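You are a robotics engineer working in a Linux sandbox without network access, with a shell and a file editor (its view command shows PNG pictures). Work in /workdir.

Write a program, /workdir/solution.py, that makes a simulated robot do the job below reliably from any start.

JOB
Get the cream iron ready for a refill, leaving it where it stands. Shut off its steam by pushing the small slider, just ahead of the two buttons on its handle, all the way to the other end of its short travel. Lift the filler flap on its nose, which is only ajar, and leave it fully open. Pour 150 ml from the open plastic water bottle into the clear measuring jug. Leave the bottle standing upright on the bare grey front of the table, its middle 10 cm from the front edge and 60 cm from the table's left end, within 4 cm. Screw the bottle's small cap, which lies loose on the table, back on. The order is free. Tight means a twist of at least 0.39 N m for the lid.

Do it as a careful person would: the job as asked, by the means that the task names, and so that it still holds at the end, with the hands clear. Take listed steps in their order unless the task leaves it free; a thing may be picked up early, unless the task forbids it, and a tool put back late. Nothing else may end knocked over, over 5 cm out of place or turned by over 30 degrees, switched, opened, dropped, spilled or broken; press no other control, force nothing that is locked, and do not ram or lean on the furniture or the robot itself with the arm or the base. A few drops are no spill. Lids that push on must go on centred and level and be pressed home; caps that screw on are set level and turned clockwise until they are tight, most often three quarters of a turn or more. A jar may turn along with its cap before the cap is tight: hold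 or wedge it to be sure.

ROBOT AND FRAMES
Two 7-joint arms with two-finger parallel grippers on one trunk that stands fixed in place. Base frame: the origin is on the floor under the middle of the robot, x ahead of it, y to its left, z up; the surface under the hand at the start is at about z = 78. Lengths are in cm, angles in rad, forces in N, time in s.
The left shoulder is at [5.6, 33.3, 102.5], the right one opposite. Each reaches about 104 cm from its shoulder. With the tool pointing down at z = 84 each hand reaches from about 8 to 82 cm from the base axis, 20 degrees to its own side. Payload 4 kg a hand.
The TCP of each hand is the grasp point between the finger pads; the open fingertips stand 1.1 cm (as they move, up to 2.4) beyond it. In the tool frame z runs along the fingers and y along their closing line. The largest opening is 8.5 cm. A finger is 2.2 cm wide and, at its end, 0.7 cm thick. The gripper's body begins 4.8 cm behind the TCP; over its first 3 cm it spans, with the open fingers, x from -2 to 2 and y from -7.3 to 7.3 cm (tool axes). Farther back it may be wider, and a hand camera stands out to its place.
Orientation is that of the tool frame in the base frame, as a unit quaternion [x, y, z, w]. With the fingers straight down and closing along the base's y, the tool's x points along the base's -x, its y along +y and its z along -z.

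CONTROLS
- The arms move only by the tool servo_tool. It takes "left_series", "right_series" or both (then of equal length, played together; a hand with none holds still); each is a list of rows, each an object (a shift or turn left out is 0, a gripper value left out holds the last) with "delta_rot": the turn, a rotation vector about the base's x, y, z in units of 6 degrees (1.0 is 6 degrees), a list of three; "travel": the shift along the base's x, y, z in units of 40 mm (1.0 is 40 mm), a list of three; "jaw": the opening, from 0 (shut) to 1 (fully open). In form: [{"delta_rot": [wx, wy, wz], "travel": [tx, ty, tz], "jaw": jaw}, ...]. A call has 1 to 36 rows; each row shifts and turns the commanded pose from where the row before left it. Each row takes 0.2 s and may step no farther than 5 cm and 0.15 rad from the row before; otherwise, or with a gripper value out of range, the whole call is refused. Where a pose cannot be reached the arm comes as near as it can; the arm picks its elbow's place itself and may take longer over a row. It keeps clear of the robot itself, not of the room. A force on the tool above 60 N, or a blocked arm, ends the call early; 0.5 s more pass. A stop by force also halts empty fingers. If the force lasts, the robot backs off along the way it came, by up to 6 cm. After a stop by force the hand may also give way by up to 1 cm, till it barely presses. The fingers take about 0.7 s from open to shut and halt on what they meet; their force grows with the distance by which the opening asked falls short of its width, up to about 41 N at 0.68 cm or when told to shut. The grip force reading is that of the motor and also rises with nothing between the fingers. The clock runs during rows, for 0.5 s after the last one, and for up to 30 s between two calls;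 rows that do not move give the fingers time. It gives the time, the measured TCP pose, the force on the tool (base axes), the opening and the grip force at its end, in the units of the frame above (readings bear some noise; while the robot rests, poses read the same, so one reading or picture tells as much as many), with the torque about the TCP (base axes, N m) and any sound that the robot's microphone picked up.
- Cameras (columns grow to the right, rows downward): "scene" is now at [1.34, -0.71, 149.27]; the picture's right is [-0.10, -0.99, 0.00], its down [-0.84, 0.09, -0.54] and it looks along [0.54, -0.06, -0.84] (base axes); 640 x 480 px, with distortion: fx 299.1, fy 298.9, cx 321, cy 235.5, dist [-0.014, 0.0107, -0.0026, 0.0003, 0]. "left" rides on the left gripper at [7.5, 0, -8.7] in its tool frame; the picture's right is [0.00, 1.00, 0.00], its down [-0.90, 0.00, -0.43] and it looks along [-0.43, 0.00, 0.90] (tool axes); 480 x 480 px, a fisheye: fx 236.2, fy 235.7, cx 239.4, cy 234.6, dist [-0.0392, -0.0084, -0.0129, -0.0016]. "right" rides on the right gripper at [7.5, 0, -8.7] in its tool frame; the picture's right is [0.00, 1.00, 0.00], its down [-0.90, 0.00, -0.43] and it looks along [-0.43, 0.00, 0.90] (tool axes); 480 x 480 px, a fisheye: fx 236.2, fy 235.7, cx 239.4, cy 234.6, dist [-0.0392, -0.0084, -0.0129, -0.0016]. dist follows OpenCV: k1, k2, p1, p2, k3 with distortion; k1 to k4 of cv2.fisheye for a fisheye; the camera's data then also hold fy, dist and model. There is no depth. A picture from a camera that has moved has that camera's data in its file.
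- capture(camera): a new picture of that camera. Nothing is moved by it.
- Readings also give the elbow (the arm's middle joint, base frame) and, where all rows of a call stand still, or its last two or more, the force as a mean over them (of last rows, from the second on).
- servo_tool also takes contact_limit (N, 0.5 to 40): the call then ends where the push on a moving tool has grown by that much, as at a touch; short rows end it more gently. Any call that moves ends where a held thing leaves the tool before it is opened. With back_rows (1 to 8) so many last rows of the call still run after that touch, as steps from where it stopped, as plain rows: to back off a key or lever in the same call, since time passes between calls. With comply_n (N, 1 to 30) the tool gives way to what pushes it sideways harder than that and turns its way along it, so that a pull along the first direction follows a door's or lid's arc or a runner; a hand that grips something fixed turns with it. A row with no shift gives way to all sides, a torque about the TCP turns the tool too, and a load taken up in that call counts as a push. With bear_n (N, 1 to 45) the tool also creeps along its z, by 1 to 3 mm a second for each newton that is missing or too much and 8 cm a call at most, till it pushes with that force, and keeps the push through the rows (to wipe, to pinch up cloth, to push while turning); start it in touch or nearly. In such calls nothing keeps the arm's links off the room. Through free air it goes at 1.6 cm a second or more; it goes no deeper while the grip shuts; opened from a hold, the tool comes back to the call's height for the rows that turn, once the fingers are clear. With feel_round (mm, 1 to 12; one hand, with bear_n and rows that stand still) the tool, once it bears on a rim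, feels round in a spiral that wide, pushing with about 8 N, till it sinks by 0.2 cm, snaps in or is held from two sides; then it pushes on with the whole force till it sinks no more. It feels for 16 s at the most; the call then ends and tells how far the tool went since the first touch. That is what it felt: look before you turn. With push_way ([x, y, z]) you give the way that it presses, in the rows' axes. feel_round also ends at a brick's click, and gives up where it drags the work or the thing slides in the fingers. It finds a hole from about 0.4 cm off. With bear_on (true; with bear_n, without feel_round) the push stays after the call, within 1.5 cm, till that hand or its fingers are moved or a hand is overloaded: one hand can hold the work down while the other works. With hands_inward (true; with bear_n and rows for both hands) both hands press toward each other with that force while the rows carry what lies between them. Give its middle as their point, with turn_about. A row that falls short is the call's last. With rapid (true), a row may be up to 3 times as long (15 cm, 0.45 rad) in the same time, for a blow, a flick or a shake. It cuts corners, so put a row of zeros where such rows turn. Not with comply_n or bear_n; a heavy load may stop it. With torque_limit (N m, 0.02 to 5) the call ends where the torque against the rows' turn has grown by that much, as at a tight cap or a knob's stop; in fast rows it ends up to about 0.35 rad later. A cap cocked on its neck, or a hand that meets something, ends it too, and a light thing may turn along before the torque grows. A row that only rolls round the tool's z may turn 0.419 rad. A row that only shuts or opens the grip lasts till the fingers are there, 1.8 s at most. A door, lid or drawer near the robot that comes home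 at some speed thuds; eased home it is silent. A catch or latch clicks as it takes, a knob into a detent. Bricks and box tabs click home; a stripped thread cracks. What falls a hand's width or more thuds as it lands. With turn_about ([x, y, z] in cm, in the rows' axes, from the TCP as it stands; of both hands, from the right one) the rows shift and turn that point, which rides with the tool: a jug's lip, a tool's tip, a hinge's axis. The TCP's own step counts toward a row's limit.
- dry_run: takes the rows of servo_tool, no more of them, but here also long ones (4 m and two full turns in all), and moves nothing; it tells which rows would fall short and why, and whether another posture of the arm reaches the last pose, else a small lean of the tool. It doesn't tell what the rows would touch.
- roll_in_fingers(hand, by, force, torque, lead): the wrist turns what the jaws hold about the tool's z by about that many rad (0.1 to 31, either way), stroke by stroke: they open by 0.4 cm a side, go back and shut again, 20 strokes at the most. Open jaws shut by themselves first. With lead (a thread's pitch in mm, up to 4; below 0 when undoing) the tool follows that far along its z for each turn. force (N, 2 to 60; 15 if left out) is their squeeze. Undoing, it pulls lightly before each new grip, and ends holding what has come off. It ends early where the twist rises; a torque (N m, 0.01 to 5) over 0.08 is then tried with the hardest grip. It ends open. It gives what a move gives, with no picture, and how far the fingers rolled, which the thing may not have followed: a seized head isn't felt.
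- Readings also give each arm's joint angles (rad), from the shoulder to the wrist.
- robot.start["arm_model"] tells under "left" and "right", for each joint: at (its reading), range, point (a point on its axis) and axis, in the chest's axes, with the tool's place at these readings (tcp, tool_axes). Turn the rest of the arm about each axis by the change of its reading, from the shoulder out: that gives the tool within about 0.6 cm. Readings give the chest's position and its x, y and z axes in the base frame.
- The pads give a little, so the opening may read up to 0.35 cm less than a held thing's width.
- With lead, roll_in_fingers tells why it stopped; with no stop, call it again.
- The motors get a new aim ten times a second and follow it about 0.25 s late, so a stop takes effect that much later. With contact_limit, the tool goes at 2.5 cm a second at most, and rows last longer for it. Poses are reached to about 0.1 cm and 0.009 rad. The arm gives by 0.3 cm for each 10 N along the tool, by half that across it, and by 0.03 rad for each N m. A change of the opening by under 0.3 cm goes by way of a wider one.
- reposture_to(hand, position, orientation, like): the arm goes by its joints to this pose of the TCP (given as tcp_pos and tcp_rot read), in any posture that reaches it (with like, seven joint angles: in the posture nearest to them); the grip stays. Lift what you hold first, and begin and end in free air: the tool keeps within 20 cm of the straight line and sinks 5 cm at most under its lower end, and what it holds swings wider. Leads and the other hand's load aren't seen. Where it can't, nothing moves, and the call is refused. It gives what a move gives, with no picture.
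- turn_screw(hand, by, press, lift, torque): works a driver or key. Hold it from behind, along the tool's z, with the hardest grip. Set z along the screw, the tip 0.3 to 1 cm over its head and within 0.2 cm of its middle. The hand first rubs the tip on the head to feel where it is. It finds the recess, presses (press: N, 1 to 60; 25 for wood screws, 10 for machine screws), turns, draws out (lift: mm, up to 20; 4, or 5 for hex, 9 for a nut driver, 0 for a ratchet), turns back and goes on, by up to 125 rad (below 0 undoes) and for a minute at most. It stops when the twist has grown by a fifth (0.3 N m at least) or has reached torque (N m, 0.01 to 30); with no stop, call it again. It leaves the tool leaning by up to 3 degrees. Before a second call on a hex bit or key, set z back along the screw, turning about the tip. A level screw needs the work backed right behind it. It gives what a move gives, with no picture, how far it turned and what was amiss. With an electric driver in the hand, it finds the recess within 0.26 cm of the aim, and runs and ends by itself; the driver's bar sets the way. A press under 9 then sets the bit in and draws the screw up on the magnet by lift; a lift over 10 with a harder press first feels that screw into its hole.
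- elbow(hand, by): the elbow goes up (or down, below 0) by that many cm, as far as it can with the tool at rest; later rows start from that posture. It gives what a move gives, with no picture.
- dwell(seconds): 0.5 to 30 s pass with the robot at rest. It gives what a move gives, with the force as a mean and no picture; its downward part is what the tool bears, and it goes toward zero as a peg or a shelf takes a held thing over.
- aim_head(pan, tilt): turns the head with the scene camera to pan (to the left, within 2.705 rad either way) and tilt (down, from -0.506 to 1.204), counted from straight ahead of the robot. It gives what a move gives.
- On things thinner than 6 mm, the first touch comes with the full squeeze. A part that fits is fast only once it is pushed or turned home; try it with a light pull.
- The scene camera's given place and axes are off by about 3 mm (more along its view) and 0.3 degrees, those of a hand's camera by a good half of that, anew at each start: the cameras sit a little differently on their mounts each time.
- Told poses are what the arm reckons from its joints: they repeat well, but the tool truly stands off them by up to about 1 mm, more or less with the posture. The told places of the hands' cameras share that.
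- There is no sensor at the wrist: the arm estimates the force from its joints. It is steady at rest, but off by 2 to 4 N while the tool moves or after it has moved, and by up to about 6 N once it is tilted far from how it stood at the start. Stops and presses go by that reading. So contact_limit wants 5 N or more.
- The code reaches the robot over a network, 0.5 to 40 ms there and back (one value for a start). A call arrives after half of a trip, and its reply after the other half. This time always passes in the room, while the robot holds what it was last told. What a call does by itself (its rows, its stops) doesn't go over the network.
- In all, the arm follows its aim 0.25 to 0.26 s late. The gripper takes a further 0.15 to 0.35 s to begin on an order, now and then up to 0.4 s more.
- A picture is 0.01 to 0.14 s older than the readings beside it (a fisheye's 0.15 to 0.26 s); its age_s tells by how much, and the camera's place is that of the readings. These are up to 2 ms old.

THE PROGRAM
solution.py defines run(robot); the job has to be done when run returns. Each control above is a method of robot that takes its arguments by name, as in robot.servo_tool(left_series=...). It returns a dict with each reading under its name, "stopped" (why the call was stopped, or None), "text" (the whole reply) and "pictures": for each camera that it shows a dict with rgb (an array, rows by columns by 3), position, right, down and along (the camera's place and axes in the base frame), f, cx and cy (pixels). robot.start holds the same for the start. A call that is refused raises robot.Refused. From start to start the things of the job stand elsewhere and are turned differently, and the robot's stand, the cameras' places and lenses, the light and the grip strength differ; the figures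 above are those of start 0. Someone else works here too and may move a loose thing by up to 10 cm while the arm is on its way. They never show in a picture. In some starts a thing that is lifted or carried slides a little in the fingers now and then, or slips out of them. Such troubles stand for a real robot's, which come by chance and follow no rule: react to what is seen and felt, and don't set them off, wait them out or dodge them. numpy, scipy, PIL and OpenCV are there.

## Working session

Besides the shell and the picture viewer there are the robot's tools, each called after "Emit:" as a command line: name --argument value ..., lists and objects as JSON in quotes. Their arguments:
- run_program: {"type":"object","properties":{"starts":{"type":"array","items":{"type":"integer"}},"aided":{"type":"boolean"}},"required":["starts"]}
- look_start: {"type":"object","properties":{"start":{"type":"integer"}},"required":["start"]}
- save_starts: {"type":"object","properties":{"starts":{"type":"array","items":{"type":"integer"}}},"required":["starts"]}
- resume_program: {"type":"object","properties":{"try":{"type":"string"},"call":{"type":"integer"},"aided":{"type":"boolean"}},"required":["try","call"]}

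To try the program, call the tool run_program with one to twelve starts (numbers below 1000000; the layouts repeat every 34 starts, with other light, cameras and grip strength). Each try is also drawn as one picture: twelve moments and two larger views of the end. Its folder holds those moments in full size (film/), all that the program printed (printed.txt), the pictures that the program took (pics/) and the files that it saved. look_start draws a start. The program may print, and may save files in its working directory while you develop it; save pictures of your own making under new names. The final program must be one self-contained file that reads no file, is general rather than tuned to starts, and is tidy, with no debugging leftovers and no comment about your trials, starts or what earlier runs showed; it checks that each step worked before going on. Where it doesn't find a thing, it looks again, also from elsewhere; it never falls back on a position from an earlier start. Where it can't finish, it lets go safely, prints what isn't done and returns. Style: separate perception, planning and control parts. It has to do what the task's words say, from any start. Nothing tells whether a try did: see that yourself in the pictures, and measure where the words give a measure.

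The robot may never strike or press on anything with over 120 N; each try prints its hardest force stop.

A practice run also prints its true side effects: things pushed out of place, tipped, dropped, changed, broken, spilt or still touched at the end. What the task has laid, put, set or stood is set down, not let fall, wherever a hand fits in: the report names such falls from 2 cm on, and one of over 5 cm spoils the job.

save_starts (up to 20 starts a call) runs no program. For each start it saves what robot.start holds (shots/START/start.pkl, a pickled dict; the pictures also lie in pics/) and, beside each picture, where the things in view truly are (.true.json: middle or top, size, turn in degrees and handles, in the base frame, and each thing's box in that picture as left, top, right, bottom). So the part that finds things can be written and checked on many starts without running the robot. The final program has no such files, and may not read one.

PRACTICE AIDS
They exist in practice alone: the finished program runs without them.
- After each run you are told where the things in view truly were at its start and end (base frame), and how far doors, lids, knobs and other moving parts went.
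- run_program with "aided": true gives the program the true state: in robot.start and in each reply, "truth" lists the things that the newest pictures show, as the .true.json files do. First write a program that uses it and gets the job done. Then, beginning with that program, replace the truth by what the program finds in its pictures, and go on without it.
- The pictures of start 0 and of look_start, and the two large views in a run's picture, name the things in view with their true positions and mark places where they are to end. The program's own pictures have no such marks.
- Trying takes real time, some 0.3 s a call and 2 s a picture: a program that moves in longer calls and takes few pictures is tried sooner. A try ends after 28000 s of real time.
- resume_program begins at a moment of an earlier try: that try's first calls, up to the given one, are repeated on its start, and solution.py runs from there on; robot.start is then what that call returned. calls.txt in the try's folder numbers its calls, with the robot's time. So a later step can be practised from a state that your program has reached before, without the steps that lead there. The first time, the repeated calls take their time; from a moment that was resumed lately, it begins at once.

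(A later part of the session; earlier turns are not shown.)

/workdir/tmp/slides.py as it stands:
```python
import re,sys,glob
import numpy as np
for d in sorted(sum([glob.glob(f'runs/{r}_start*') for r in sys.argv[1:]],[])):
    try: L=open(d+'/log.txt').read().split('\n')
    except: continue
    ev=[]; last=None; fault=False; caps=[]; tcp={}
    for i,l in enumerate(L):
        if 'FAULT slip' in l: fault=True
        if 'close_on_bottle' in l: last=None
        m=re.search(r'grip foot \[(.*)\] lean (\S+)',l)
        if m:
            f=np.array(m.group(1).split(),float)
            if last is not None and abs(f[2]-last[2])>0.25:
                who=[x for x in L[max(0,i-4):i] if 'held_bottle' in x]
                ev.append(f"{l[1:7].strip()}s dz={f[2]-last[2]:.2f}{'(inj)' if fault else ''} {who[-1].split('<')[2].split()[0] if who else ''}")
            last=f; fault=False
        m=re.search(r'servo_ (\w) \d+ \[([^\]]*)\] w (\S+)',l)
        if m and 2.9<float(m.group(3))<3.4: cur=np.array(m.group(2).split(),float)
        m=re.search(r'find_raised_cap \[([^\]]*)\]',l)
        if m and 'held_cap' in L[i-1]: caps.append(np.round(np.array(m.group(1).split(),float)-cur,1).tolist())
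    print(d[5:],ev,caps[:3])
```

```bash
cd /workdir; cat src/e_control.py; cat src/d_routes.py
```

```text
# ======================================================================================
# Control: moves, grips and pictures
# ======================================================================================

class Controller:
    """The robot's calls, with its newest readings."""

    ROW_TIME, MOST_ROWS = 0.2, 36
    HEAD_TILT = 0.95

    def __init__(self, robot):
        self.robot = robot
        self.readings = dict(robot.start)
        self.settled = True
        chest = np.array(self.readings["chest position"]), np.array(self.readings["chest axes"])
        self.arms = {hand: ArmModel(hand, robot.start["arm_model"][hand], *chest) for hand in HANDS}

    def call(self, name, **arguments):
        try:
            reply = getattr(self.robot, name)(**arguments)
        except self.robot.Refused as refusal:
            raise CallRefused(f"the robot refused a call ({refusal})") from None
        self.readings.update(reply)
        self.settled = name in ("dwell", "capture")
        return reply

    def pose(self, hand):
        return (np.array(self.readings[hand + "_tcp_pos"]),
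                Rotation.from_quat(self.readings[hand + "_tcp_rot"]).as_matrix())

    def posture(self, hand):
        return np.array(self.readings[hand + "_joint angles"])

    def opening(self, hand):
        return self.readings[hand + "_grip_width"]

    def servo(self, hand, rows, **options):
        return self.call("servo_tool", **{hand + "_series": rows}, **options)["stopped"]

    def play(self, hand, poses, **options):
        """Steps through the poses, from the first one; tells why it was stopped, if it was."""
        rows = [{"travel": ((pos - last_pos) / 4).tolist(),
                 "delta_rot": (turn_between(last_rot, rot) / deg(6)).tolist()}
                for (last_pos, last_rot), (pos, rot) in zip(poses, poses[1:])]
        for first in range(0, len(rows), self.MOST_ROWS):
            stopped = self.servo(hand, rows[first:first + self.MOST_ROWS], **options)
            if stopped:
                return stopped
        return None

    def glide(self, hand, pos, rot=None, speed=15.0, turn_speed=0.5, **options):
        """A straight move that starts and ends gently; tells why it was stopped, if it was."""
        start_pos, start_rot = self.pose(hand)
        shift = pos - start_pos
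        turn = np.zeros(3) if rot is None else turn_between(start_rot, rot)
        rows = int(max(norm(shift) / speed, norm(turn) / turn_speed) * np.pi / 2 / self.ROW_TIME) + 2
        shares = 0.5 - 0.5 * np.cos(np.linspace(0, np.pi, rows + 1))
        return self.play(hand, [(start_pos + s * shift, rotation(s * turn) @ start_rot) for s in shares], **options)

    def move(self, hand, pos, rot=None, **options):
        """A glide that has to arrive."""
        stopped = self.glide(hand, pos, rot, **options)
        now_pos, now_rot = self.pose(hand)
        if stopped or norm(now_pos - pos) > 1.0 or (rot is not None and norm(turn_between(now_rot, rot)) > 0.06):
            raise StepFailed(f"the {hand} hand did not arrive ({stopped or 'out of reach'})")

    def creep(self, hand, shift, limit, speed=1.0):
        """Goes slowly until the hand meets something; tells whether it did."""
        pos, rot = self.pose(hand)
        rows = int(norm(shift) / speed / self.ROW_TIME) + 1
        poses = [(pos + share * shift, rot) for share in np.linspace(0, 1, rows + 1)]
        return self.play(hand, poses, contact_limit=limit) is not None

    def press(self, hand, force, turn=0.0, **options):
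        """Bears down along the fingers for two seconds, while the hand turns about the upright."""
        self.servo(hand, [{"delta_rot": [0.0, 0.0, turn / deg(6) / 10]}] * 10, bear_n=force, **options)

    def screw(self, hand, turn, torque):
        """Rolls the cap between the fingers along its thread; tells why it was stopped, if it was."""
        return self.call("roll_in_fingers", hand=hand, by=turn, force=20, torque=torque, lead=THREAD_PITCH)["stopped"]

    def swing(self, hand, postures):
        """Goes by the joints through the postures, in short pieces that keep to that way; tells whether it could."""
        for goal in postures:
            start = self.posture(hand)
            count = int(np.abs((goal - start) * [1, 1, 1, 1, 0.6, 0.6, 0.3]).max() / 0.8) + 1
            for share in np.arange(1, count + 1) / count:
                posture = start + share * (goal - start)
                pos, rot = self.arms[hand].forward(posture[None])[:2]
                try:
                    stopped = self.call("reposture_to", hand=hand, position=pos[0].tolist(), like=posture.tolist(),
                                        orientation=Rotation.from_matrix(rot[0]).as_quat().tolist())["stopped"]
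                except CallRefused:
                    return False
                if stopped:
                    raise StepFailed(f"the {hand} arm was stopped ({stopped})")
        return True

    def set_jaw(self, hand, opening):
        self.servo(hand, [{"jaw": float(np.clip(opening / 8.5, 0, 1))}])

    def aim_head(self, pan):
        self.call("aim_head", pan=pan, tilt=self.HEAD_TILT)

    def wait(self, seconds):
        self.call("dwell", seconds=seconds)

    def picture(self, camera):
        if not self.settled:
            self.wait(0.5)
        return self.call("capture", camera=camera)["pictures"][camera]

# ======================================================================================
# Planning: the scene, the water, and the routes of the job
# ======================================================================================

HOVER = TABLE_TOP + 32.0     # level tools begin and end their routes at this height
PARK = {"left": vec(38, 42, 122), "right": vec(38, -42, 122)}
CAMERA_PLACE, CAMERA_AXIS = vec(7.5, 0, -8.7), unit(vec(-0.43, 0, 0.9))    # in the tool frame
CARRY = 2.5                  # the open bottle travels this far above the table
EDGE_GAP = 4.5               # and keeps its middle this far from the front edge
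GRIP_PITCH = deg(8)
READY_TILT, FULL_TILT = deg(68), deg(93)
POUR_SLACK = 5.0             # ml that may be missing
CAP_DROP = 2.45              # from the TCP down to the held cap's lower edge
CAP_TURN = 2.1               # the first turn of the cap, made by the wrist
CAP_PRESS = 8.0              # N with which the cap is set on


@dataclass
class Scene:
    """What is known of the table and the things on it; a thing's place is its foot."""
    table: Table = None
    bottle: np.ndarray = None
    jug: np.ndarray = None
    handle: float = None
    cap: np.ndarray = None
    iron: Iron = None

    def goal(self):
        return self.table.spot(GOAL_FROM_FRONT, GOAL_FROM_LEFT)

    def frame(self):
        """The table. Until it is seen, a cautious stand-in keeps the arms clear while they look for it."""
        return self.table or Table(vec(18, 56, TABLE_TOP), 0.0)

    def clutter(self):
        return box(self.frame().corner, self.frame().heading, (0, -300, -100), (300, 300, BOTTLE_HEIGHT + 0.5))

    def obstacles(self):
        """The table, its things, and the room beyond its back and its ends, which is taken to be walled."""
        def block(low, high):
            return box(self.frame().corner, self.frame().heading, low, high)
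        found = [("table", block((0, -300, -100), (300, 300, 0))),
                 ("cloth", block((32, -300, -100), (300, 300, 1))),
                 ("room", block((TABLE_DEPTH - 14, -300, -100), (300, 300, 10))),
                 ("room", block((TABLE_DEPTH - 1, -300, -100), (300, 300, 300))),
                 ("room", block((-300, 16, -100), (300, 300, 300))),
                 ("room", block((-300, -300, -100), (300, -TABLE_LENGTH - 16, 300))),
                 ("robot", cylinder(vec(-5, 0, 0), 6, 170)), ("robot", balls(vec(-2, 0, 150)[None], 12)),
                 ("robot", box(np.zeros(3), 0, (-30, -100, 0), (30, 100, 75)))]
        if self.bottle is not None:
            found += [("bottle", cylinder(self.bottle, BOTTLE_RADIUS, TABLE_TOP + 15)),
                      ("bottle", cylinder(self.bottle, 2.2, TABLE_TOP + BOTTLE_HEIGHT + 0.4))]
        if self.jug is not None:
            top = TABLE_TOP + JUG_RIM[1]
            if self.handle is None:
                found += [("jug", cylinder(self.jug, 7.2, top)), ("jug", cylinder(self.jug, 10.1, top - 0.7))]
            else:
                found += [("jug", cylinder(self.jug + out * bearing(self.handle), radius, top - low))
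                          for out, radius, low in ((0, JUG_RIM[0], 0), (-5.2, 2.0, 0), (8.0, 2.3, 0.7))]
        if self.cap is not None:
            found += [("cap", cylinder(self.cap, CAP_RADIUS, TABLE_TOP + CAP_HEIGHT - 0.5))]
        if self.iron is not None:
            found += [("iron", box(self.iron.origin, self.iron.heading, (-20.5, -6.4, -20), (9, 6.4, 1))),
                      ("iron", box(self.iron.origin, self.iron.heading, (2, -2, -20), (6, 2, 3.5))),
                      ("cord", cylinder(self.iron.spot(vec(-16, -3, 0)), 6, self.iron.origin[2] + 4.5))]
        return found


@dataclass
class Grip:
    """How the bottle sits in a hand."""
    foot: np.ndarray     # in the tool frame
    frame: np.ndarray    # the tool's frame when the bottle is upright and the fingers point along x

    @staticmethod
    def nominal(height=GRIP_HEIGHT):
        frame = tool_frame(0.0, GRIP_PITCH)
        return Grip(-height * UP @ frame, frame)

    def axis(self):
        return UP @ self.frame

    def has_slid(self):
        nominal = Grip.nominal()
        return abs(self.foot @ self.axis() + GRIP_HEIGHT) > MOST_SLIDE or norm(self.axis() - nominal.axis()) > deg(8)

    def stand(self, pos, rot):
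        """The foot and the heading of the bottle at a pose of the tool."""
        return pos + apply(rot, self.foot), heading_of(apply(rot, self.frame[0]))

    def tilt(self, rot):
        return np.arccos(apply(rot, self.axis()) @ UP)

    def leg(self, foot, heading, lean=np.eye(3)):
        rot = lean @ rotation(scaled(heading, UP)) @ self.frame
        load = np.array([(*(self.foot + height * self.axis()), radius) for height, radius in
                         ((2.6, 3.0), (6.5, 3.3), (10, 3.3), (13, 3.2), (16, 2.3), (19.5, 1.7))])
        return Leg(foot - apply(rot, self.foot), rot, ("table", "cloth"), 6.4, load, ("bottle",))


def volume_below(level):
    heights = np.arange(BOTTLE_INSIDE[0, 0], BOTTLE_HEIGHT, 0.01)
    return np.pi * (inner_radius(heights[heights < level]) ** 2).sum() * 0.01


def volume_kept(tilts):
    """What the bottle holds when it is tilted so far."""
    heights = np.arange(BOTTLE_INSIDE[0, 0], BOTTLE_HEIGHT, 0.05)
    radii = inner_radius(heights)
    surface = radii[-1] - (BOTTLE_HEIGHT - heights) / np.tan(np.asarray(tilts)[..., None])
    angles = np.arccos(np.clip(surface / radii, -1, 1))
    return (radii ** 2 * (angles - np.sin(angles) * np.cos(angles))).sum(axis=-1) * 0.05


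class Flow:
    """Doses the water in goes. What the tilted bottle holds beyond what it would keep drains away at RATE."""

    RATE = 0.53     # per s
    HOLD = 3.7      # s that a go's tilt is meant to be held
    LIP = 24.0      # ml that stay behind the lip, above its level
    DOUBT = 40.0    # ml more that may run, if the bottle can turn in the fingers as it tilts

    def __init__(self, way):
        self.bias = self.LIP - self.DOUBT * abs(np.cos(way))    # what the bottle keeps beyond its reckoning
        self.volume = self.amount = self.tilt = self.hold = None

    def share(self, hold):
        return 1 - np.exp(-self.RATE * hold)

    def plan_tilt(self, volume, missing):
        """The tilt for the next go; a large one stays short of what is missing."""
        self.volume, self.amount = volume, missing - 0.2 * max(0.0, missing - 30)
        tilts = np.linspace(FULL_TILT, READY_TILT, 200)
        return np.interp(volume - self.amount / self.share(self.HOLD) - self.bias, volume_kept(tilts), tilts)

    def plan_hold(self, tilt):
        """How long to hold the tilt that was truly reached."""
        excess = max(self.volume - volume_kept(tilt) - self.bias, 1.0)
        holds = np.linspace(0.5, 2 * self.HOLD, 100)
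        self.tilt, self.hold = tilt, float(np.interp(self.amount / excess, self.share(holds), holds))
        return self.hold

    def learn(self, volume):
        """Takes in what the go has left in the bottle."""
        self.bias = self.volume - volume_kept(self.tilt) - max(self.volume - volume, 0.0) / self.share(self.hold)


def hovering(pos, height=HOVER):
    return flat(pos) + height * UP


def camera_on(target, rot, distance):
    """Where the TCP stands when the hand's camera looks at the target from that distance."""
    return target - apply(rot, CAMERA_PLACE + scaled(distance, CAMERA_AXIS))


def park_stage(hand):
    def build(_, heading):
        return [Leg(PARK[hand], tool_frame(heading, deg(70)))], 0
    return {"heading": (-0.1, 0.1)}, build


def look_stage(target, heading, screen):
    """A place to look at the target from, with a cost where the obstacle `screen` nears the line of sight."""
    def build(_, aside, pitch, distance):
        rot = tool_frame(heading + aside, pitch)
        sight = target - scaled(np.outer(distance, np.linspace(0, 1, 11)), apply(rot, CAMERA_AXIS)[:, None])
        hidden = np.maximum(0, JUG_RIM[0] - screen(sight).min(axis=1))
        return [Leg(camera_on(target, rot, distance), rot)], 5 * aside ** 2 + 3 * hidden
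    return {"aside": (-1.0, 1.0), "pitch": (0.3, 1.3), "distance": (40, 55)}, build


def withdraw_stage(opening):
    """Back along the fingers, then up and out of the clutter."""
    def build(last, back, x, y, height):
        behind = last.pos - scaled(back, last.rot[..., 2])
        clear = vec(behind[:, 0] + x, behind[:, 1] + y, np.maximum(behind[:, 2], height))
        legs = [Leg(behind, last.rot, ("bottle", "cap", "table", "cloth", "iron"), opening),
                Leg(clear, last.rot, (), opening)]
        return legs, 0.3 * np.abs(back - 10) + 0.2 * np.hypot(x, y) + (HOVER - height)
    return {"back": (2, 14), "x": (-12, 12), "y": (-12, 12), "height": (HOVER - 6, HOVER)}, build


# ----------------------------------------------------------------------------------- bottle

def fetch_legs(foot, heading, height=GRIP_HEIGHT):
    """From above and behind, to just short of the standing bottle, to the grip."""
    rot = tool_frame(heading, GRIP_PITCH)
    grip = foot + height * UP
    short = grip - 11 * rot[..., 2]
    return [Leg(hovering(short - 2 * bearing(heading)), rot), Leg(short, rot), Leg(grip, rot, ("bottle",))]


def fetch_stage(foot, height=GRIP_HEIGHT):
    return {"heading": (-np.pi, np.pi)}, lambda _, heading: (fetch_legs(foot, heading, height), 0)


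def carry_legs(scene, grip, last, end, turn, bend):
    """By a bent way, low over the table, while the hand turns. Places where the bottle could not stand cost much."""
    start, heading = grip.stand(last.pos, last.rot)
    via = (start + end) / 2 + scaled(bend, unit(np.cross(UP, end - start)))
    legs = [grip.leg(hovering(foot, TABLE_TOP + CARRY), heading + share * turn)
            for foot, share in ((start, 0), (via, 0.5), (end, 1))]
    inward = (np.array([via, end]) - scene.table.corner) @ bearing(scene.table.heading)
    edge = 3 * np.maximum(0, EDGE_GAP + 2 - inward) + 25 * np.maximum(0, EDGE_GAP - inward) ** 2
    return legs, np.abs(turn) + 0.1 * np.abs(bend) + edge.sum(axis=0)


def tilted_leg(grip, jug, heading, way, tilt):
    """The bottle tilted toward `way`, its lip a little short of the jug's middle and above its rim."""
    lean = rotation(scaled(tilt, np.cross(UP, bearing(way))))
    above = np.interp(tilt, [READY_TILT, FULL_TILT], [6.0, 3.0])
    lip = jug + (JUG_RIM[1] + above) * UP - 1.3 * bearing(way)
    return grip.leg(lip - apply(lean, BOTTLE_HEIGHT * UP + 1.2 * bearing(way)), heading, lean)


def pour_stage(scene, grip):
    """To the jug's side, over it and back. It favours a tilt about the fingers' length, which they hold best."""
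    def build(last, turn, bend, way, apart):
        heading = grip.stand(last.pos, last.rot)[1] + turn
        legs, cost = carry_legs(scene, grip, last, scene.jug - scaled(apart, bearing(heading + way)), turn, bend)
        tilted = [tilted_leg(grip, scene.jug, heading, heading + way, tilt)
                  for tilt in (READY_TILT, FULL_TILT, READY_TILT)]
        return legs + tilted + legs[-1:], cost + 600 * np.cos(way) ** 2
    return {"turn": (-2.8, 2.8), "bend": (-25, 25), "way": (-1.9, 1.9), "apart": (12.5, 17)}, build


def stand_stage(scene, grip):
    """To the goal, down, and away with the open hand."""
    def build(last, goal_turn, goal_bend, goal_x, goal_y):
        heading, goal = grip.stand(last.pos, last.rot)[1] + goal_turn, scene.goal() + vec(goal_x, goal_y, 0)
        legs, cost = carry_legs(scene, grip, last, goal, goal_turn, goal_bend)
        leave = [replace(leg, gone=("bottle",)) for leg in fetch_legs(goal, heading)[1::-1]]
        return legs + [grip.leg(goal, heading)] + leave, cost + 3 * (goal_x ** 2 + goal_y ** 2)
    return {"goal_turn": (-2.8, 2.8), "goal_bend": (-25, 25), "goal_x": (-1.7, 1.7), "goal_y": (-1.7, 1.7)}, build


# -------------------------------------------------------------------------------------- cap

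def downward(heading):
    return tool_frame(heading, np.pi / 2)


def cap_leg(pos, heading, *near):
    return Leg(pos, downward(heading), near, 3.2, np.array([(0, 0, 1.6, 1.6)]), ("cap", "holder"))


def pick_stage(cap, shoulder):
    """From above, down to the cap, and up with it."""
    def build(_, heading, inward):
        rot = downward(heading)
        hover = hovering(cap + scaled(inward, unit(flat(shoulder - cap))), HOVER - 4)
        down = [Leg(hover, rot), Leg(cap + 9 * UP, rot, ("cap",)),
                Leg(cap + CAP_DROP * UP, rot, ("cap", "table", "cloth"), 5.0)]
        up = cap_leg(cap + 9 * UP, heading, "table", "cloth")
        return [replace(leg, gone=("holder",)) for leg in down] + [up], 0.2 * inward
    return {"heading": (-np.pi, np.pi), "inward": (0, 20)}, build


def hover_stage(bottle):
    """To above a cap that already sits on the neck."""
    def build(_, heading):
        return [Leg(bottle + (BOTTLE_HEIGHT + 9) * UP, downward(heading))], 0
    return {"heading": (-np.pi, np.pi)}, build


def screw_stage(bottle):
    """With the cap to over the bottle's neck, down onto it, and round by the cap's first turn."""
    def build(last, turn):
        heading = heading_of(last.rot[..., 0]) + turn
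        neck = bottle + (BOTTLE_HEIGHT + CAP_DROP - 0.6) * UP
        aside = flat(last.pos - bottle)
        legs = [cap_leg(neck + 6 * UP + scaled(np.minimum(10.0, norm(aside)), unit(aside)), heading, "bottle"),
                cap_leg(neck + 6 * UP, heading, "bottle")]
        legs += [Leg(neck, downward(heading - share * CAP_TURN), ("bottle", "holder"), 4.5, gone=("cap",))
                 for share in (0, 0.5, 1)]
        return legs, np.abs(turn)
    return {"turn": (-1.5, 1.5)}, build


# ------------------------------------------------------------------------------------- iron

def slider_legs(iron, pitch, push):
    """Two places to look from, then the shut fingertips' lower edge over, behind and against the slider."""
    rot = tool_frame(iron.heading, pitch)
    way = iron.way(SLIDER_WAY)
    behind = iron.spot(0.3 * SLIDER_UP) - 1.0 * way - apply(rot, vec(-1.1, 0, 2.4))
    middle = iron.spot(vec(1.5, 0, 0))
    return ([Leg(camera_on(middle, rot, 28), rot), Leg(camera_on(middle, rot, 20), rot, ("iron",))]
            + [Leg(pos, rot, ("iron",), 0.0) for pos in (behind + 2 * UP, behind, behind + (1.0 + push) * way)])


def slider_stage(iron):
    return {"pitch": (deg(42), deg(58))}, lambda _, pitch: (slider_legs(iron, pitch, 1.0), 200 * (pitch - deg(50)) ** 2)


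# The way of the finger's upper edge under the flap, as distance and slope from the hinge.
FLAP_STROKE = ((8.4, -44), (6.16, -42), (5.2, -28), (4.6, -10), (4.5, 10), (4.5, 30), (4.5, 44))


def flap_legs(iron, side, pitch, aside, last):
    """From the iron's left (side 1) or right, the shut fingers go in ahead of the nose and lift the flap."""
    rot = tool_frame(iron.heading - side * np.pi / 2 + aside, pitch, side * deg(25))
    edge = apply(rot, vec(1.1, 0.7 * side, 1.4))
    stroke = [iron.spot(HINGE + reach * vec(np.cos(deg(slope)), 0, np.sin(deg(slope)))) - edge
              for reach, slope in FLAP_STROKE + ((4.5, last),)]
    wait = stroke[0] + iron.way(vec(0, 11 * side, 2))
    away = stroke[-1] + iron.way(vec(1.5, 0, -1.5))
    return ([Leg(hovering(wait + iron.way(vec(0, 4 * side, 0))), rot), Leg(wait, rot)]
            + [Leg(pos, rot, ("iron",), 0.0) for pos in stroke + [away, wait]])


def flap_stage(iron, side):
    def build(_, pitch, aside):
        return flap_legs(iron, side, pitch, aside, 52), 300 * (pitch - deg(10)) ** 2 + 300 * aside ** 2
    return {"pitch": (deg(5), deg(18)), "aside": (-0.2, 0.2)}, build
```

```bash
cd /workdir; python3 tmp/slides.py 009 010 011 012 013 015 016 017 018 019 022 | cut -c1-200; sed -n 50,70p runs/022_start223/calls.txt; cat exp/dev.py; cat exp/faults.py
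```

```text
010_start0 ['306.5s dz=-0.27 check_grip', '395.9s dz=0.75 check_grip', '403.4s dz=-2.67 check_grip', '451.6s dz=2.76 check_grip'] []
010_start3 [] []
010_start5 ['160.7s dz=-0.46 check_grip', '165.7s dz=-0.26 check_grip', '349.7s dz=0.71 check_grip'] []
010_start7 [] []
011_start11 [] [[-0.1, -0.1, -2.3], [0.2, -0.0, -2.7], [-0.1, -0.0, -2.2]]
011_start12 [] [[0.1, 0.1, -2.2], [0.3, 0.1, -2.0], [-0.1, -0.0, -2.0]]
011_start18 [] [[-0.1, -0.1, -2.5], [0.0, 0.1, -2.2], [-0.0, -0.1, -2.0]]
011_start2 ['44.1s dz=-1.34 check_grip', '92.6s dz=-0.34 check_grip'] [[-0.0, 0.0, -2.4], [0.1, -0.1, -2.8], [-0.1, -0.0, -2.3]]
011_start24 [] [[-0.0, 0.2, -2.3], [0.0, 0.0, -2.5], [0.0, 0.1, -2.3]]
011_start29 [] [[0.0, 0.2, -2.2], [-0.0, 0.0, -2.5], [-0.1, 0.1, -2.3]]
011_start30 [] [[0.2, -0.1, -2.3], [0.3, 0.0, -1.7], [0.1, -0.0, -1.8]]
011_start32 ['65.5s dz=-0.44 check_grip', '134.9s dz=0.49 check_grip'] [[0.2, 0.0, -2.3], [0.2, 0.0, -2.2], [0.1, 0.0, -2.3]]
012_start10 [] [[0.0, -0.0, -2.4], [0.1, -0.0, -2.2]]
012_start13 [] [[-0.1, -0.1, -2.4], [-0.1, -0.0, -2.3]]
012_start14 [] [[0.1, -0.0, -2.2], [0.2, 0.0, -2.2], [0.1, 0.0, -2.3]]
012_start15 [] [[0.1, 0.0, -2.3], [0.0, 0.0, -2.2]]
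012_start16 [] [[0.0, -0.0, -2.5], [0.1, 0.0, -2.4]]
012_start17 ['54.3s dz=-2.22 check_grip'] [[0.1, 0.1, -2.3], [0.0, 0.1, -2.4]]
012_start19 ['306.8s dz=-1.40 check_grip'] [[-0.0, 0.1, -2.4], [-0.1, 0.1, -2.3]]
012_start20 [] [[-0.0, 0.0, -2.5], [-0.0, 0.1, -2.4]]
012_start21 [] [[-0.0, 0.1, -2.3], [-0.0, 0.0, -2.4]]
012_start6 ['46.3s dz=-2.33 check_grip'] [[-0.0, 0.0, -2.4], [0.1, 0.0, -2.2]]
012_start8 ['167.8s dz=-0.28 check_grip', '172.4s dz=-0.37 check_grip'] [[0.3, 0.0, -2.2], [0.1, 0.0, -2.0]]
012_start9 [] [[0.2, 0.0, -2.2], [0.0, 0.1, -2.2]]
013_start14 [] [[0.1, 0.0, -2.3], [0.0, -0.1, -2.2]]
013_start19 [] [[-0.0, 0.0, -2.5], [-0.1, 0.1, -2.3]]
013_start20 ['87.4s dz=-0.62 check_grip', '150.2s dz=-0.69 check_grip'] [[0.0, 0.1, -2.3], [-0.0, 0.0, -2.3]]
013_start22 [] [[-0.0, 0.2, -2.3], [-0.0, 0.2, -1.5]]
013_start23 [] [[-0.0, 0.1, -2.3], [-0.1, 0.2, -2.3]]
013_start25 [] [[-0.1, -0.1, -2.3], [0.0, -0.0, -2.2]]
013_start26 [] [[0.0, -0.0, -2.5], [0.0, -0.1, -2.3]]
013_start27 [] [[0.1, -0.0, -2.6], [-0.0, -0.0, -2.3]]
013_start28 [] [[0.1, 0.0, -2.3], [-0.1, 0.1, -2.4]]
013_start31 [] [[-0.0, 0.1, -2.3], [0.0, 0.0, -2.3]]
013_start33 [] [[0.2, 0.0, -2.3], [0.1, 0.0, -2.3]]
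013_start6 [] [[0.1, 0.1, -2.3], [0.1, 0.0, -2.3]]
017_start101 ['154.1s dz=-2.40(inj) check_grip'] [[0.2, 0.1, -2.2], [0.1, 0.1, -2.3]]
017_start74 [] [[0.1, 0.2, -2.2], [0.1, 0.2, -2.3], [0.1, 0.1, -2.3]]
017_start82 [] [[0.1, -0.0, -2.2], [-0.0, -0.1, -2.4]]
017_start87 [] [[-0.1, 0.1, -2.3], [0.0, 0.2, -2.3], [-0.0, 0.2, -2.2]]
017_start88 [] [[0.0, 0.2, -2.3], [-0.0, 0.1, -2.2]]
017_start90 ['176.8s dz=-0.40 check_grip'] [[-0.0, -0.1, -2.5], [0.1, 0.0, -2.4], [0.0, -0.1, -2.3]]
017_start91 ['51.5s dz=-2.33(inj) check_grip', '65.2s dz=-1.60 check_grip'] [[0.0, 0.1, -2.3], [0.0, 0.2, -2.2], [0.0, 0.1, -2.2]]
017_start93 ['64.5s dz=-2.41(inj) check_grip'] [[0.2, -0.0, -2.8], [-0.0, 0.1, -2.4], [0.0, 0.1, -2.3]]
017_start94 [] [[0.0, 0.0, -2.4], [0.1, 0.1, -2.4], [0.0, 0.1, -2.3]]
017_start95 [] [[0.1, 0.1, -2.2], [0.1, 0.1, -2.2]]
017_start96 ['121.8s dz=-2.30(inj) check_grip'] [[-0.2, -0.0, -2.3]]
017_start99 ['100.4s dz=-0.32 check_grip'] [[0.0, 0.1, -2.4], [0.1, 0.1, -2.2]]
018_start136 [] [[0.2, 0.1, -2.3], [0.0, 0.0, -2.4], [-0.0, 0.0, -2.4]]
018_start137 [] [[0.0, -0.0, -2.3], [0.1, -0.1, -2.3], [-0.1, -0.1, -2.5]]
018_start138 [] [[0.1, 0.1, -2.7], [0.0, 0.0, -2.3], [0.1, 0.1, -2.3]]
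018_start139 ['49.7s dz=-2.07 check_grip', '147.5s dz=-2.32(inj) check_grip', '171.0s dz=-0.30 check_grip'] [[0.1, 0.0, -2.7], [0.1, 0.0, -2.6]]
018_start140 [] [[0.1, 0.1, -2.3], [0.0, 0.0, -2.4], [0.0, 0.1, -2.2]]
018_start141 [] [[0.1, -0.2, -2.4], [0.0, -0.0, -2.4], [-0.0, -0.1, -2.2]]
018_start143 [] [[0.1, 0.1, -2.3], [0.1, 0.1, -2.3]]
018_start144 [] [[0.0, -0.0, -2.4], [0.0, -0.0, -2.3]]
018_start145 ['62.9s dz=-0.54 check_grip'] [[0.2, 0.0, -2.2], [0.1, 0.0, -2.3], [0.0, 0.0, -2.3]]
018_start146 [] [[0.0, 0.3, -2.2], [0.0, 0.2, -2.2]]
018_start147 [] [[0.1, 0.0, -2.6], [0.1, -0.1, -2.2]]
018_start148 [] [[-0.0, 0.1, -2.4], [-0.1, 0.0, -2.2]]
019_start137 [] [[0.1, -0.1, -2.3], [-0.0, -0.0, -2.4]]
019_start139 [] [[-0.1, -0.0, -2.4], [-0.0, 0.1, -2.1]]
019_start140 [] [[0.0, 0.0, -2.4], [0.1, 0.1, -2.2]]
019_start149 [] [[-0.1, 0.0, -2.2], [0.1, 0.1, -2.0]]
019_start150 [] [[0.1, -0.0, -2.2], [0.1, 0.0, -2.2]]
019_start151 [] [[0.3, 0.0, -2.2], [0.2, 0.1, -2.1]]
019_start152 [] [[-0.0, 0.1, -2.4], [0.0, 0.1, -2.4]]
019_start153 [] [[0.1, 0.2, -2.2], [0.0, 0.0, -2.3]]
019_start154 [] [[0.0, -0.1, -2.4], [0.0, -0.1, -2.4]]
019_start155 [] [[-0.0, 0.0, -2.3], [0.0, -0.0, -2.3]]
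019_start156 [] [[-0.0, 0.1, -2.4], [0.1, 0.1, -2.2]]
019_start157 ['132.3s dz=-0.53 check_grip'] [[0.0, 0.2, -2.3], [-0.0, 0.1, -2.4]]
022_start200 [] [[0.2, 0.0, -2.1], [-0.0, -0.0, -2.1]]
022_start211 [] [[-0.1, -0.0, -2.4], [0.0, -0.1, -2.3]]
022_start213 [] [[0.1, 0.0, -2.7], [0.1, -0.1, -2.4]]
022_start216 [] [[0.1, -0.0, -2.3], [0.1, -0.0, -2.3]]
022_start222 [] [[0.2, 0.0, -2.2], [0.1, 0.0, -2.3]]
022_start223 [] []
50 74.4 s dwell
51 74.4 s capture
52 76.1 s dwell
53 76.1 s capture
54 77.8 s dwell
55 77.8 s capture
56 78.1 s capture
57 78.1 s capture
58 78.1 s capture
59 83.5 s servo_tool
60 84.5 s dwell
61 84.5 s capture
62 84.6 s capture
63 86.0 s servo_tool
64 87.2 s servo_tool
65 90.5 s servo_tool
66 94.8 s servo_tool
67 98.1 s reposture_to
68 101.3 s reposture_to
69 102.3 s aim_head
70 103.3 s dwell


# ---- dev only
import pickle as _pk, sys as _sys, time as _tm
np.set_printoptions(precision=2, suppress=True, linewidth=200)
_D = {"n": 0, "job": None, "t0": _tm.time(), "f": None, "truth": {}}
def _log(*a):
    c = _D["job"].control if _D["job"] else None
    with open("log.txt", "a") as f:
        print(f"[{c.readings['clock'] if c else 0:6.1f} {_tm.time() - _D['t0']:5.0f}]", *a, file=f)
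def _fmt(v):
    if isinstance(v, (float, np.floating)): return f"{v:.3f}"
    if isinstance(v, Iron): return f"Iron({v.origin},{np.degrees(v.heading):.1f})"
    return str(v)
_accepted = accepted
def accepted(found, score, least):
    f = _sys._getframe(1); name = f.f_code.co_name
    if name == "search_table": name = f.f_back.f_code.co_name
    _log("  ", name, _fmt(found), f"score {score:.2f}/{least}", "" if score >= least else "REJECTED")
    return _accepted(found, score, least)
_look = Eyes.look
def _look2(self, camera):
    view = _look(self, camera); r = self.control.readings
    f = _sys._getframe(1); chain = []
    while f and len(chain) < 4: chain.append(f.f_code.co_name); f = f.f_back
    name = f"p{_D['n']:03d}_{camera}"; _D["n"] += 1
    _pk.dump({"pic": r["pictures"][camera], "st": {k: v for k, v in r.items() if k not in ("pictures", "arm_model")}, "mount": dict(self.mounts), "chain": chain}, open(name + ".pkl", "wb"))
    T = {t["name"]: t for t in r.get("truth") or []}; out = []
    for k, short in (("water bottle", "B"), ("measuring jug", "J"), ("lid", "C")):
        if k in T:
            v = (T[k]["centre"], T[k]["tilt"], T[k]["yaw"] if short == "J" else "")
            if _D["truth"].get(k) != v: out.append(f"{short}{v}")
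            _D["truth"][k] = v
    for k in ("iron's steam slider", "iron's filler flap"):
        if k in T and _D["truth"].get(k) != T[k].get("now"): out.append(f"{k[7:]}={T[k].get('now')}"); _D["truth"][k] = T[k].get("now")
    _log(name, "<".join(c for c in chain if c not in ("<listcomp>", "look_all", "attempt", "run")), *out)
    return view
Eyes.look = _look2
_held = Eyes.held_bottle
def _held2(self, hand, last):
    g, v = _held(self, hand, last); n = Grip.nominal()
    _log("   grip foot", n.frame @ g.foot, "lean", np.degrees(turn_between(g.frame, n.frame)[1]).round(2))
    return g, v
Eyes.held_bottle = _held2
_call = Controller.call
def _call2(self, name, **kw):
    r = _call(self, name, **kw)
    if name not in ("capture", "dwell", "aim_head"):
        h = kw.get("hand") or ("left" if "left_series" in kw else "right"); R = self.readings
        extra = [l for l in r["text"].split("\n") if not l.startswith(("left", "right", "chest", "head", "clock", "stopped", "truth"))]
        _log(name[:6], h[0], len(kw.get(h + "_series", [])), np.array(R[h + "_tcp_pos"]), "w", R[h + "_grip_width"], "F", np.array(R[h + "_ft_force"]), "q", np.array(R[h + "_joint angles"]).round(1), r["stopped"] or "", *[e[:150] for e in extra if e])
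    return r
Controller.call = _call2
_search = Planner.search
def _search2(self, route, pose=None, hint=None, count=500):
    t = _tm.process_time(); p = _search(self, route, pose, hint, count)
    _log("PLAN", self.arm.hand, [b.__qualname__.split(".")[0] for _, b in route], count, f"{_tm.process_time() - t:.1f}s", p and (round(p.cost), {k: round(float(v), 2) for k, v in p.choice.items()}))
    if p and len(p.postures) > 1:
        for q, l in zip(p.postures, sum(p.parts, [])): _log("       leg", l.pos.round(1), q.round(1))
    return p
Planner.search = _search2
_tip = Job.tip_bottle
def _tip2(self, way, tilt, *a):
    _log("TIP", np.degrees(tilt).round(2), "keeps", volume_kept(tilt).round(1), "way", round(way, 2), "amount", round(a[0].amount, 1), "bias", round(a[0].bias, 1)); return _tip(self, way, tilt, *a)
Job.tip_bottle = _tip2
_ph = Flow.plan_hold
def _ph2(self, tilt):
    h = _ph(self, tilt); _log("HOLD", np.degrees(tilt).round(2), "keeps", volume_kept(tilt).round(1), "hold", round(h, 2)); return h
Flow.plan_hold = _ph2
_wait = Controller.wait
def _wait2(self, seconds):
    _wait(self, seconds); j = _D["job"]
    if j.bottle_hand and j.grip.tilt(self.pose(j.bottle_hand)[1]) > deg(75):
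        t = j.grip.tilt(self.pose(j.bottle_hand)[1]); _log("AFTER", np.degrees(t).round(2), "keeps", volume_kept(t).round(1))
Controller.wait = _wait2
_mw = Job.measure_water
def _mw2(self, *a):
    v = _mw(self, *a); _log("VOLUME", round(v, 1)); return v
Job.measure_water = _mw2
_print = print
def print(*a, **k):
    if "file" not in k: _log("PRINT", *a)
    _print(*a, **k)
def run(robot):
    job = _D["job"] = Job(robot)
    job.run()
    _log("END")
    if robot.start.get("truth"):
        try: _peek_jug(job)
        except StepFailed as e: _log("peek failed", e)
def _peek_jug(job):
    jug = job.scene.jug
    def build(_, heading, roll, far):
        rot = tool_frame(heading, deg(12), np.sign(roll) * deg(113))
        low = jug + 6.3 * UP - scaled(far, bearing(heading)) - 4.0 * flat(rot[..., 0])
        off = np.abs(np.cos(heading - (job.scene.handle or 0)))
        return [Leg(hovering(low), rot, (), 0.0), Leg(low, rot, ("table", "cloth"), 0.0)], 10 * off
    plan = job.mover.begin(job.mover.best([(h, [({"heading": (-np.pi, np.pi), "roll": (-1, 1), "far": (9, 14)}, build)]) for h in HANDS]))
    job.control.set_jaw(plan.hand, 0)
    job.mover.follow(plan.hand, plan.parts[0][1:])
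    job.eyes.look(plan.hand)
    job.mover.follow(plan.hand, plan.parts[0][:1])


# ---- dev only: fault injection
_TABLE = {
 (35.6,-22.8): ["holdbottle7"],
 (34.2,-30.1): ["seatfail"],
 (38.2,-12.3): ["holdbottle7", "seatfail"],
 (42.3,-21.4): ["slip_afterpour"],
 (37.3,-18.5): ["holdbottle7"],
 (36.5,-38.5): ["heldcapfail"],
 (31.8,-22.5): [],
 (41.2,-25.6): ["pourfail"],
 (41.9,-28.9): ["seatfail"],
 (42.6,-25.5): [],
 (31.5,-40.1): [],
 (36.9,-34.1): [],
}
_F = set(); _N = {}
def _once(name):
    if name in _F:
        _F.discard(name); print("FAULT", name); return True
    return False
def _count(name):
    _N[name] = _N.get(name, 0) + 1; return _N[name]
def _wrap(cls, name, before=None, after=None):
    f = getattr(cls, name)
    def g(self, *a, **k):
        if before: before(self, *a)
        r = f(self, *a, **k)
        if after: after(self, *a)
        return r
    g.__name__ = name; setattr(cls, name, g)
def _drop(job, hand, opening):
    job.control.set_jaw(hand, opening); job.control.set_jaw(hand, 0)
def _after_survey(job):
    s = job.scene
    if _once("bottle7"): s.bottle = s.bottle + vec(-5, 5, 0)
    if _once("bottle2"): s.bottle = s.bottle + vec(1.5, 2, 0)
    for n in range(4):
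        if _once(f"jug{n}"): s.jug = s.jug + vec(-2, 6, 0) * (1 if n else -1); _N["blind"] = n
_wrap(Job, "survey", after=_after_survey)
_jm = Job.jug_moved
def _jm2(self):
    if _N.get("blind", 0) > 0: _N["blind"] -= 1; return False
    r = _jm(self); _log("JUG MOVED", r); return r
Job.jug_moved = _jm2
def _before_cap(job):
    s = job.scene
    if _once("cap6"): s.cap = s.cap + vec(4, 5, 0)
    if _once("cap2"): s.cap = s.cap + vec(-1.5, 2, 0)
    if _once("holdbottle7"): s.bottle = s.bottle + vec(4, 5, 0)
_wrap(Job, "cap_bottle", _before_cap)
def _before_steam(job):
    s = job.scene
    if _once("iron6"): s.iron = Iron(s.iron.origin + vec(-5, 6, 0), s.iron.heading)
    if _once("iron2"): s.iron = Iron(s.iron.origin + vec(1.5, -1.5, 0), s.iron.heading + 0.15)
_wrap(Job, "shut_steam", _before_steam)
def _before_flap(job):
    s = job.scene
    if _once("ironflap"): s.iron = Iron(s.iron.origin + vec(-2, 2.5, 0), s.iron.heading, True)
_wrap(Job, "open_flap", _before_flap)
def _fail(name):
    def f(job, *a):
        if _once(name): raise StepFailed("injected " + name)
    return f
_wrap(Job, "tighten_cap", _fail("tightfail"))
_wrap(Job, "find_seated_cap", _fail("tightfail2"))
_wrap(Job, "find_rim", after=_fail("seatfail"))
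_wrap(Job, "tip_bottle", after=_fail("pourfail"))
def _after_pick(job, plan):
    if _once("capdrop_high"):
        h = plan.hand; p = job.control.pose(h)[0]
        job.control.move(h, p + 9 * unit(flat(job.scene.cap - p))); _drop(job, h, 5.0); raise StepFailed("injected: the cap left the tool")
_wrap(Job, "pick_cap", after=_after_pick)
def _after_heldcap(eyes, hand, *others):
    job = _D["job"]
    if _once("heldcapfail"): raise StepFailed("injected heldcapfail")
    for name, up in (("capdrop7", 4.0), ("capdrop_mid", 11.0)):
        if not others and _once(name):
            job.control.move(hand, job.control.pose(hand)[0] + up * UP); _drop(job, hand, 5.0); raise StepFailed("injected: the cap left the tool")
_wrap(Eyes, "held_cap", after=_after_heldcap)
def _after_upright(job, height, *a):
    if height == CARRY and _once("slip_lift"): _drop(job, job.bottle_hand, 7.0)
    if height == CARRY and _N.get("tip") and _once("slip_afterpour"): _drop(job, job.bottle_hand, 7.0)
_wrap(Job, "hold_upright", after=_after_upright)
_wrap(Job, "tip_bottle", lambda job, *a: _count("tip"))
def _before_check(job):
    caller = _sys._getframe(2).f_code.co_name
    if caller == "carry" and _once("slipout_carry"):
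        _drop(job, job.bottle_hand, 7.0); raise StepFailed("injected: the bottle left the tool")
    if caller == "carry" and job.poured and _once("slip_stand"): _drop(job, job.bottle_hand, 7.0)
    if caller == "tip_bottle" and _once("readyfail"): raise StepFailed("injected readyfail")
_wrap(Job, "check_grip", _before_check)
def _before_close(job, hand, *a):
    if _once("bottle_late"): raise StepFailed("injected: bottle moved at the short stop")
_wrap(Job, "close_on_bottle", _before_close)
_conf = Job.confirmed
def _conf2(name, found, expected, within):
    if name == "cap" and within < 1 and _once("cap_late"): found = None
    return _conf(name, found, expected, within)
Job.confirmed = staticmethod(_conf2)
_creep = Controller.creep
def _creep2(self, hand, shift, limit, speed=1.0):
    if limit == 12 and _once("slidershort"): shift = shift * 0.62
    return _creep(self, hand, shift, limit, speed)
Controller.creep = _creep2
_fl = flap_legs
def flap_legs(iron, side, pitch, aside, last):
    legs = _fl(iron, side, pitch, aside, last)
    if last == 51 and _once("flapshort"):
        return legs[:7] + [replace(legs[6], pos=legs[6].pos + iron.way(vec(2.5, 0, -1.5)))] + legs[-1:]
    return legs
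_cb = Job.check_bottle
def _cb2(self):
    if _once("goalshift"):
        g = Scene.goal; Scene.goal = lambda s: g(s) + vec(5, 7, 0)
        try: _cb(self)
        finally: Scene.goal = g
    _cb(self)
Job.check_bottle = _cb2
def run(robot):
    jug = [t for t in robot.start["truth"] if t["name"] == "measuring jug"]
    if jug:
        key = min(_TABLE, key=lambda k: np.hypot(k[0] - jug[0]["centre"][0], k[1] - jug[0]["centre"][1]))
        _F.update(_TABLE[key])
    job = _D["job"] = Job(robot)
    job.run()
    print("unused faults", _F)
```

```bash
cd /workdir; for r in 012_start17:54.3 012_start6:46.3 018_start139:49.7 012_start19:306.8 011_start2:44.1 017_start91:65.2; do d=${r%%:*}; t=${r##*:}; echo "== $d"; grep -v "   leg " runs/$d/log.txt | grep -n -B9 -A5 "^\[ *$t .*grip foot" | grep -E "servo_|grip foot|B\(|PRINT" | cut -c1-190; done
```

```text
== 012_start17
34-[  50.0   123] servo_ l 1 [41.4  22.21 88.48] w 6.03 F [-0.7 -0.3  2.1] q [-1.   1.2 -0.6  2.  -0.8  1.   2.7] 
35-[  51.0   127] p009_left held_bottle<_held2<check_grip<take_bottle B([41.4, 22.0, 88.7], 0, '')
37-[  51.0   127]    grip foot [  0.41   0.   -10.39] lean -1.02
38-[  53.3   132] servo_ l 5 [41.45 22.1  90.86] w 6.03 F [ 0.5  0.4 -1.6] q [-1.   1.1 -0.7  2.1 -0.8  1.   2.7] 
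39-[  54.3   138] p010_left held_bottle<_held2<check_grip<take_bottle B([41.4, 22.2, 88.8], 0, '')
41:[  54.3   138]    grip foot [  0.44   0.03 -12.61] lean -2.52
42-[  56.0   142] servo_ l 5 [41.51 21.8  93.15] w 6.03 F [-0.7  0.5 -2.8] q [-1.   1.  -0.7  2.1 -0.8  1.   2.7] 
43-[  57.5   147] p011_left held_bottle<_held2<check_grip<measure_water B([41.5, 21.9, 91.0], 2, '')
45-[  57.5   147]    grip foot [  2.54   0.03 -12.41] lean -8.6
== 012_start6
30-[  41.9    96] servo_ l 1 [41.17 11.31 88.55] w 5.95 F [ 1.5  0.9 -0.5] q [-0.7  1.7 -1.4  1.6  0.3  1.2  1.7] 
33-[  42.9   101]    grip foot [ -0.15  -0.02 -10.42] lean -1.19
34-[  45.3   106] servo_ l 5 [41.01 11.07 90.93] w 6.01 F [2.1 0.  0.5] q [-0.7  1.7 -1.5  1.6  0.2  1.2  1.6] 
35-[  46.3   111] p010_left held_bottle<_held2<check_grip<take_bottle B([41.3, 11.5, 88.6], 0, '')
37:[  46.3   111]    grip foot [  0.47   0.02 -12.75] lean -4.01
38-[  48.0   115] servo_ l 5 [40.6  10.45 93.18] w 5.95 F [ 1.2  0.6 -6.9] q [-0.7  1.6 -1.5  1.6  0.2  1.2  1.6] 
39-[  49.5   119] p011_left held_bottle<_held2<check_grip<measure_water B([41.0, 11.0, 90.9], 4, '')
41-[  49.5   120]    grip foot [  0.48   0.01 -12.75] lean -3.97
== 018_start139
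31-[  45.3    86] servo_ l 1 [45.36 -2.68 88.52] w 5.92 F [-0.4 -1.1 -0.4] q [-0.2  1.1 -0.5  2.1  1.4 -1.   0.1] 
32-[  46.3    90] p009_left held_bottle<_held2<check_grip<g B([45.2, -2.9, 88.7], 0, '')
34-[  46.3    90]    grip foot [  0.23  -0.01 -10.28] lean -1.06
35-[  48.7    95] servo_ l 5 [45.35 -2.87 90.71] w 5.83 F [-1.8 -0.2 -4.8] q [-0.2  1.  -0.5  2.1  1.4 -1.   0. ] 
36-[  49.7   100] p010_left held_bottle<_held2<check_grip<g B([45.2, -2.8, 88.7], 0, '')
38:[  49.7   100]    grip foot [  1.13   0.1  -12.35] lean -4.96
39-[  51.0   103] servo_ l 3 [45.55 -3.71 91.09] w 5.83 F [-2.2 -0.3 -2.7] q [-0.2  1.  -0.5  2.1  1.4 -0.9 -0. ] 
40-[  52.1   107] servo_ l 3 [45.55 -3.75 90.81] w 5.83 F [-1.1  0.1  0. ] q [-0.2  1.  -0.5  2.1  1.4 -0.9 -0. ] 
41-[  53.4   109] servo_ l 2 [45.55 -3.74 90.81] w 5.83 F [-0.1 -1.  -2. ] q [-0.2  1.  -0.5  2.1  1.4 -0.9 -0. ] stopped in row 2 (left hand): the force on the tool changed by as much as wa
42-[  54.8   113] servo_ l 2 [45.55 -3.74 90.81] w 5.83 F [ 0.1 -1.5 -1.7] q [-0.2  1.  -0.5  2.1  1.4 -0.9 -0. ] stopped in row 2 (left hand): the force on the tool changed by as much as wa
43-[  56.1   115] servo_ l 1 [45.55 -3.74 90.81] w 8.53 F [ 0.  -0.8  0.8] q [-0.2  1.  -0.5  2.1  1.4 -0.9 -0. ] 
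== 012_start19
214-[ 302.5   800] servo_ l 1 [36.4   0.65 88.53] w 5.85 F [2.  1.5 1. ] q [-0.6  1.4 -1.   2.  -0.6  0.6  2.5] 
215-[ 303.5   805] p045_left held_bottle<_held2<check_grip<take_bottle B([36.4, 0.5, 88.6], 0, '')
217-[ 303.5   805]    grip foot [  0.03  -0.02 -10.43] lean 0.26
218-[ 305.7   811] servo_ l 5 [36.42  0.65 90.86] w 5.85 F [ 2.   0.8 -3.3] q [-0.6  1.4 -1.   2.  -0.6  0.6  2.4] 
219-[ 306.8   818] p046_left held_bottle<_held2<check_grip<take_bottle B([36.4, 0.3, 89.6], 0, '')
221:[ 306.8   819]    grip foot [  0.45  -0.01 -11.83] lean -0.6
223-[ 309.2   827] servo_ l 2 [36.27  0.52 92.41] w 5.85 F [ 2.7  3.1 -3.9] q [-0.6  1.3 -1.1  2.  -0.7  0.6  2.4] 
224-[ 310.2   832] p047_left held_bottle<_held2<check_grip<carry B([36.3, 0.2, 91.1], 1, '')
226-[ 310.2   832]    grip foot [  0.42  -0.01 -11.83] lean -0.46
== 011_start2
30-[  39.9    74] servo_ l 1 [32.08 13.74 88.46] w 5.89 F [0.3 0.9 0.3] q [-0.6  1.3 -0.8  1.8 -0.4  1.2  2.4] 
33-[  40.9    77]    grip foot [  0.09  -0.04 -10.31] lean -0.52
34-[  43.1    82] servo_ l 5 [31.95 13.63 90.84] w 5.89 F [-1.1  1.3 -6. ] q [-0.6  1.2 -0.8  1.8 -0.4  1.2  2.4] 
35-[  44.1    85] p010_left held_bottle<_held2<check_grip<take_bottle B([31.8, 13.5, 89.6], 0, '')
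37:[  44.1    85]    grip foot [  0.46   0.01 -11.65] lean -2.01
38-[  45.5    89] servo_ l 4 [31.77 13.35 92.12] w 5.89 F [-0.2  1.3 -6.8] q [-0.6  1.2 -0.8  1.8 -0.4  1.2  2.4] 
39-[  47.0    93] p011_left held_bottle<_held2<check_grip<measure_water B([31.7, 13.2, 90.9], 1, '')
41-[  47.0    93]    grip foot [  0.56   0.01 -11.63] lean -2.47
== 017_start91
47-[  58.9   108] p011_left close_on_bottle<g<mend_grip<measure_water B([47.0, 1.3, 88.6], 0, '')
49-[  60.8   111] servo_ l 1 [47.32  1.73 88.5 ] w 6.0 F [-0.5 -2.7 -3.2] q [-0.5  1.3 -0.8  1.9  2.  -0.7 -0.3] 
50-[  61.9   116] p012_left held_bottle<_held2<check_grip<g B([47.3, 1.2, 88.7], 1, '')
52-[  61.9   116]    grip foot [  0.55   0.12 -10.39] lean -0.47
53-[  64.1   120] servo_ l 5 [47.28  1.63 90.79] w 5.97 F [-0.6 -4.  -8.2] q [-0.5  1.2 -0.8  1.9  2.  -0.7 -0.4] 
54-[  65.2   124] p013_left held_bottle<_held2<check_grip<g B([47.3, 1.2, 89.3], 0, '')
56:[  65.2   124]    grip foot [  0.92   0.02 -11.99] lean -2.18
57-[  66.3   126] servo_ l 2 [47.28  1.28 90.75] w 5.97 F [-1.3 -3.9 -7.6] q [-0.5  1.2 -0.8  1.9  2.  -0.7 -0.4] 
58-[  67.4   128] servo_ l 3 [47.33  1.26 90.17] w 5.97 F [-1.6 -3.2 -6.7] q [-0.5  1.2 -0.8  1.9  2.  -0.7 -0.4] 
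59-[  68.8   132] servo_ l 4 [47.33  1.26 90.17] w 5.97 F [-1.5 -3.2 -6.5] q [-0.5  1.2 -0.8  1.9  2.  -0.7 -0.4] stopped in row 4 (left hand): the force on the tool changed by as much as wa
60-[  69.9   134] servo_ l 1 [47.33  1.26 90.18] w 8.51 F [-1.7 -2.7 -2.9] q [-0.5  1.2 -0.8  1.9  2.  -0.7 -0.4] 
61-[  71.1   136] servo_ l 3 [47.35  0.74 88.45] w 8.51 F [-2.3 -2.7 -3.2] q [-0.5  1.3 -0.8  1.9  1.9 -0.7 -0.3] 
```

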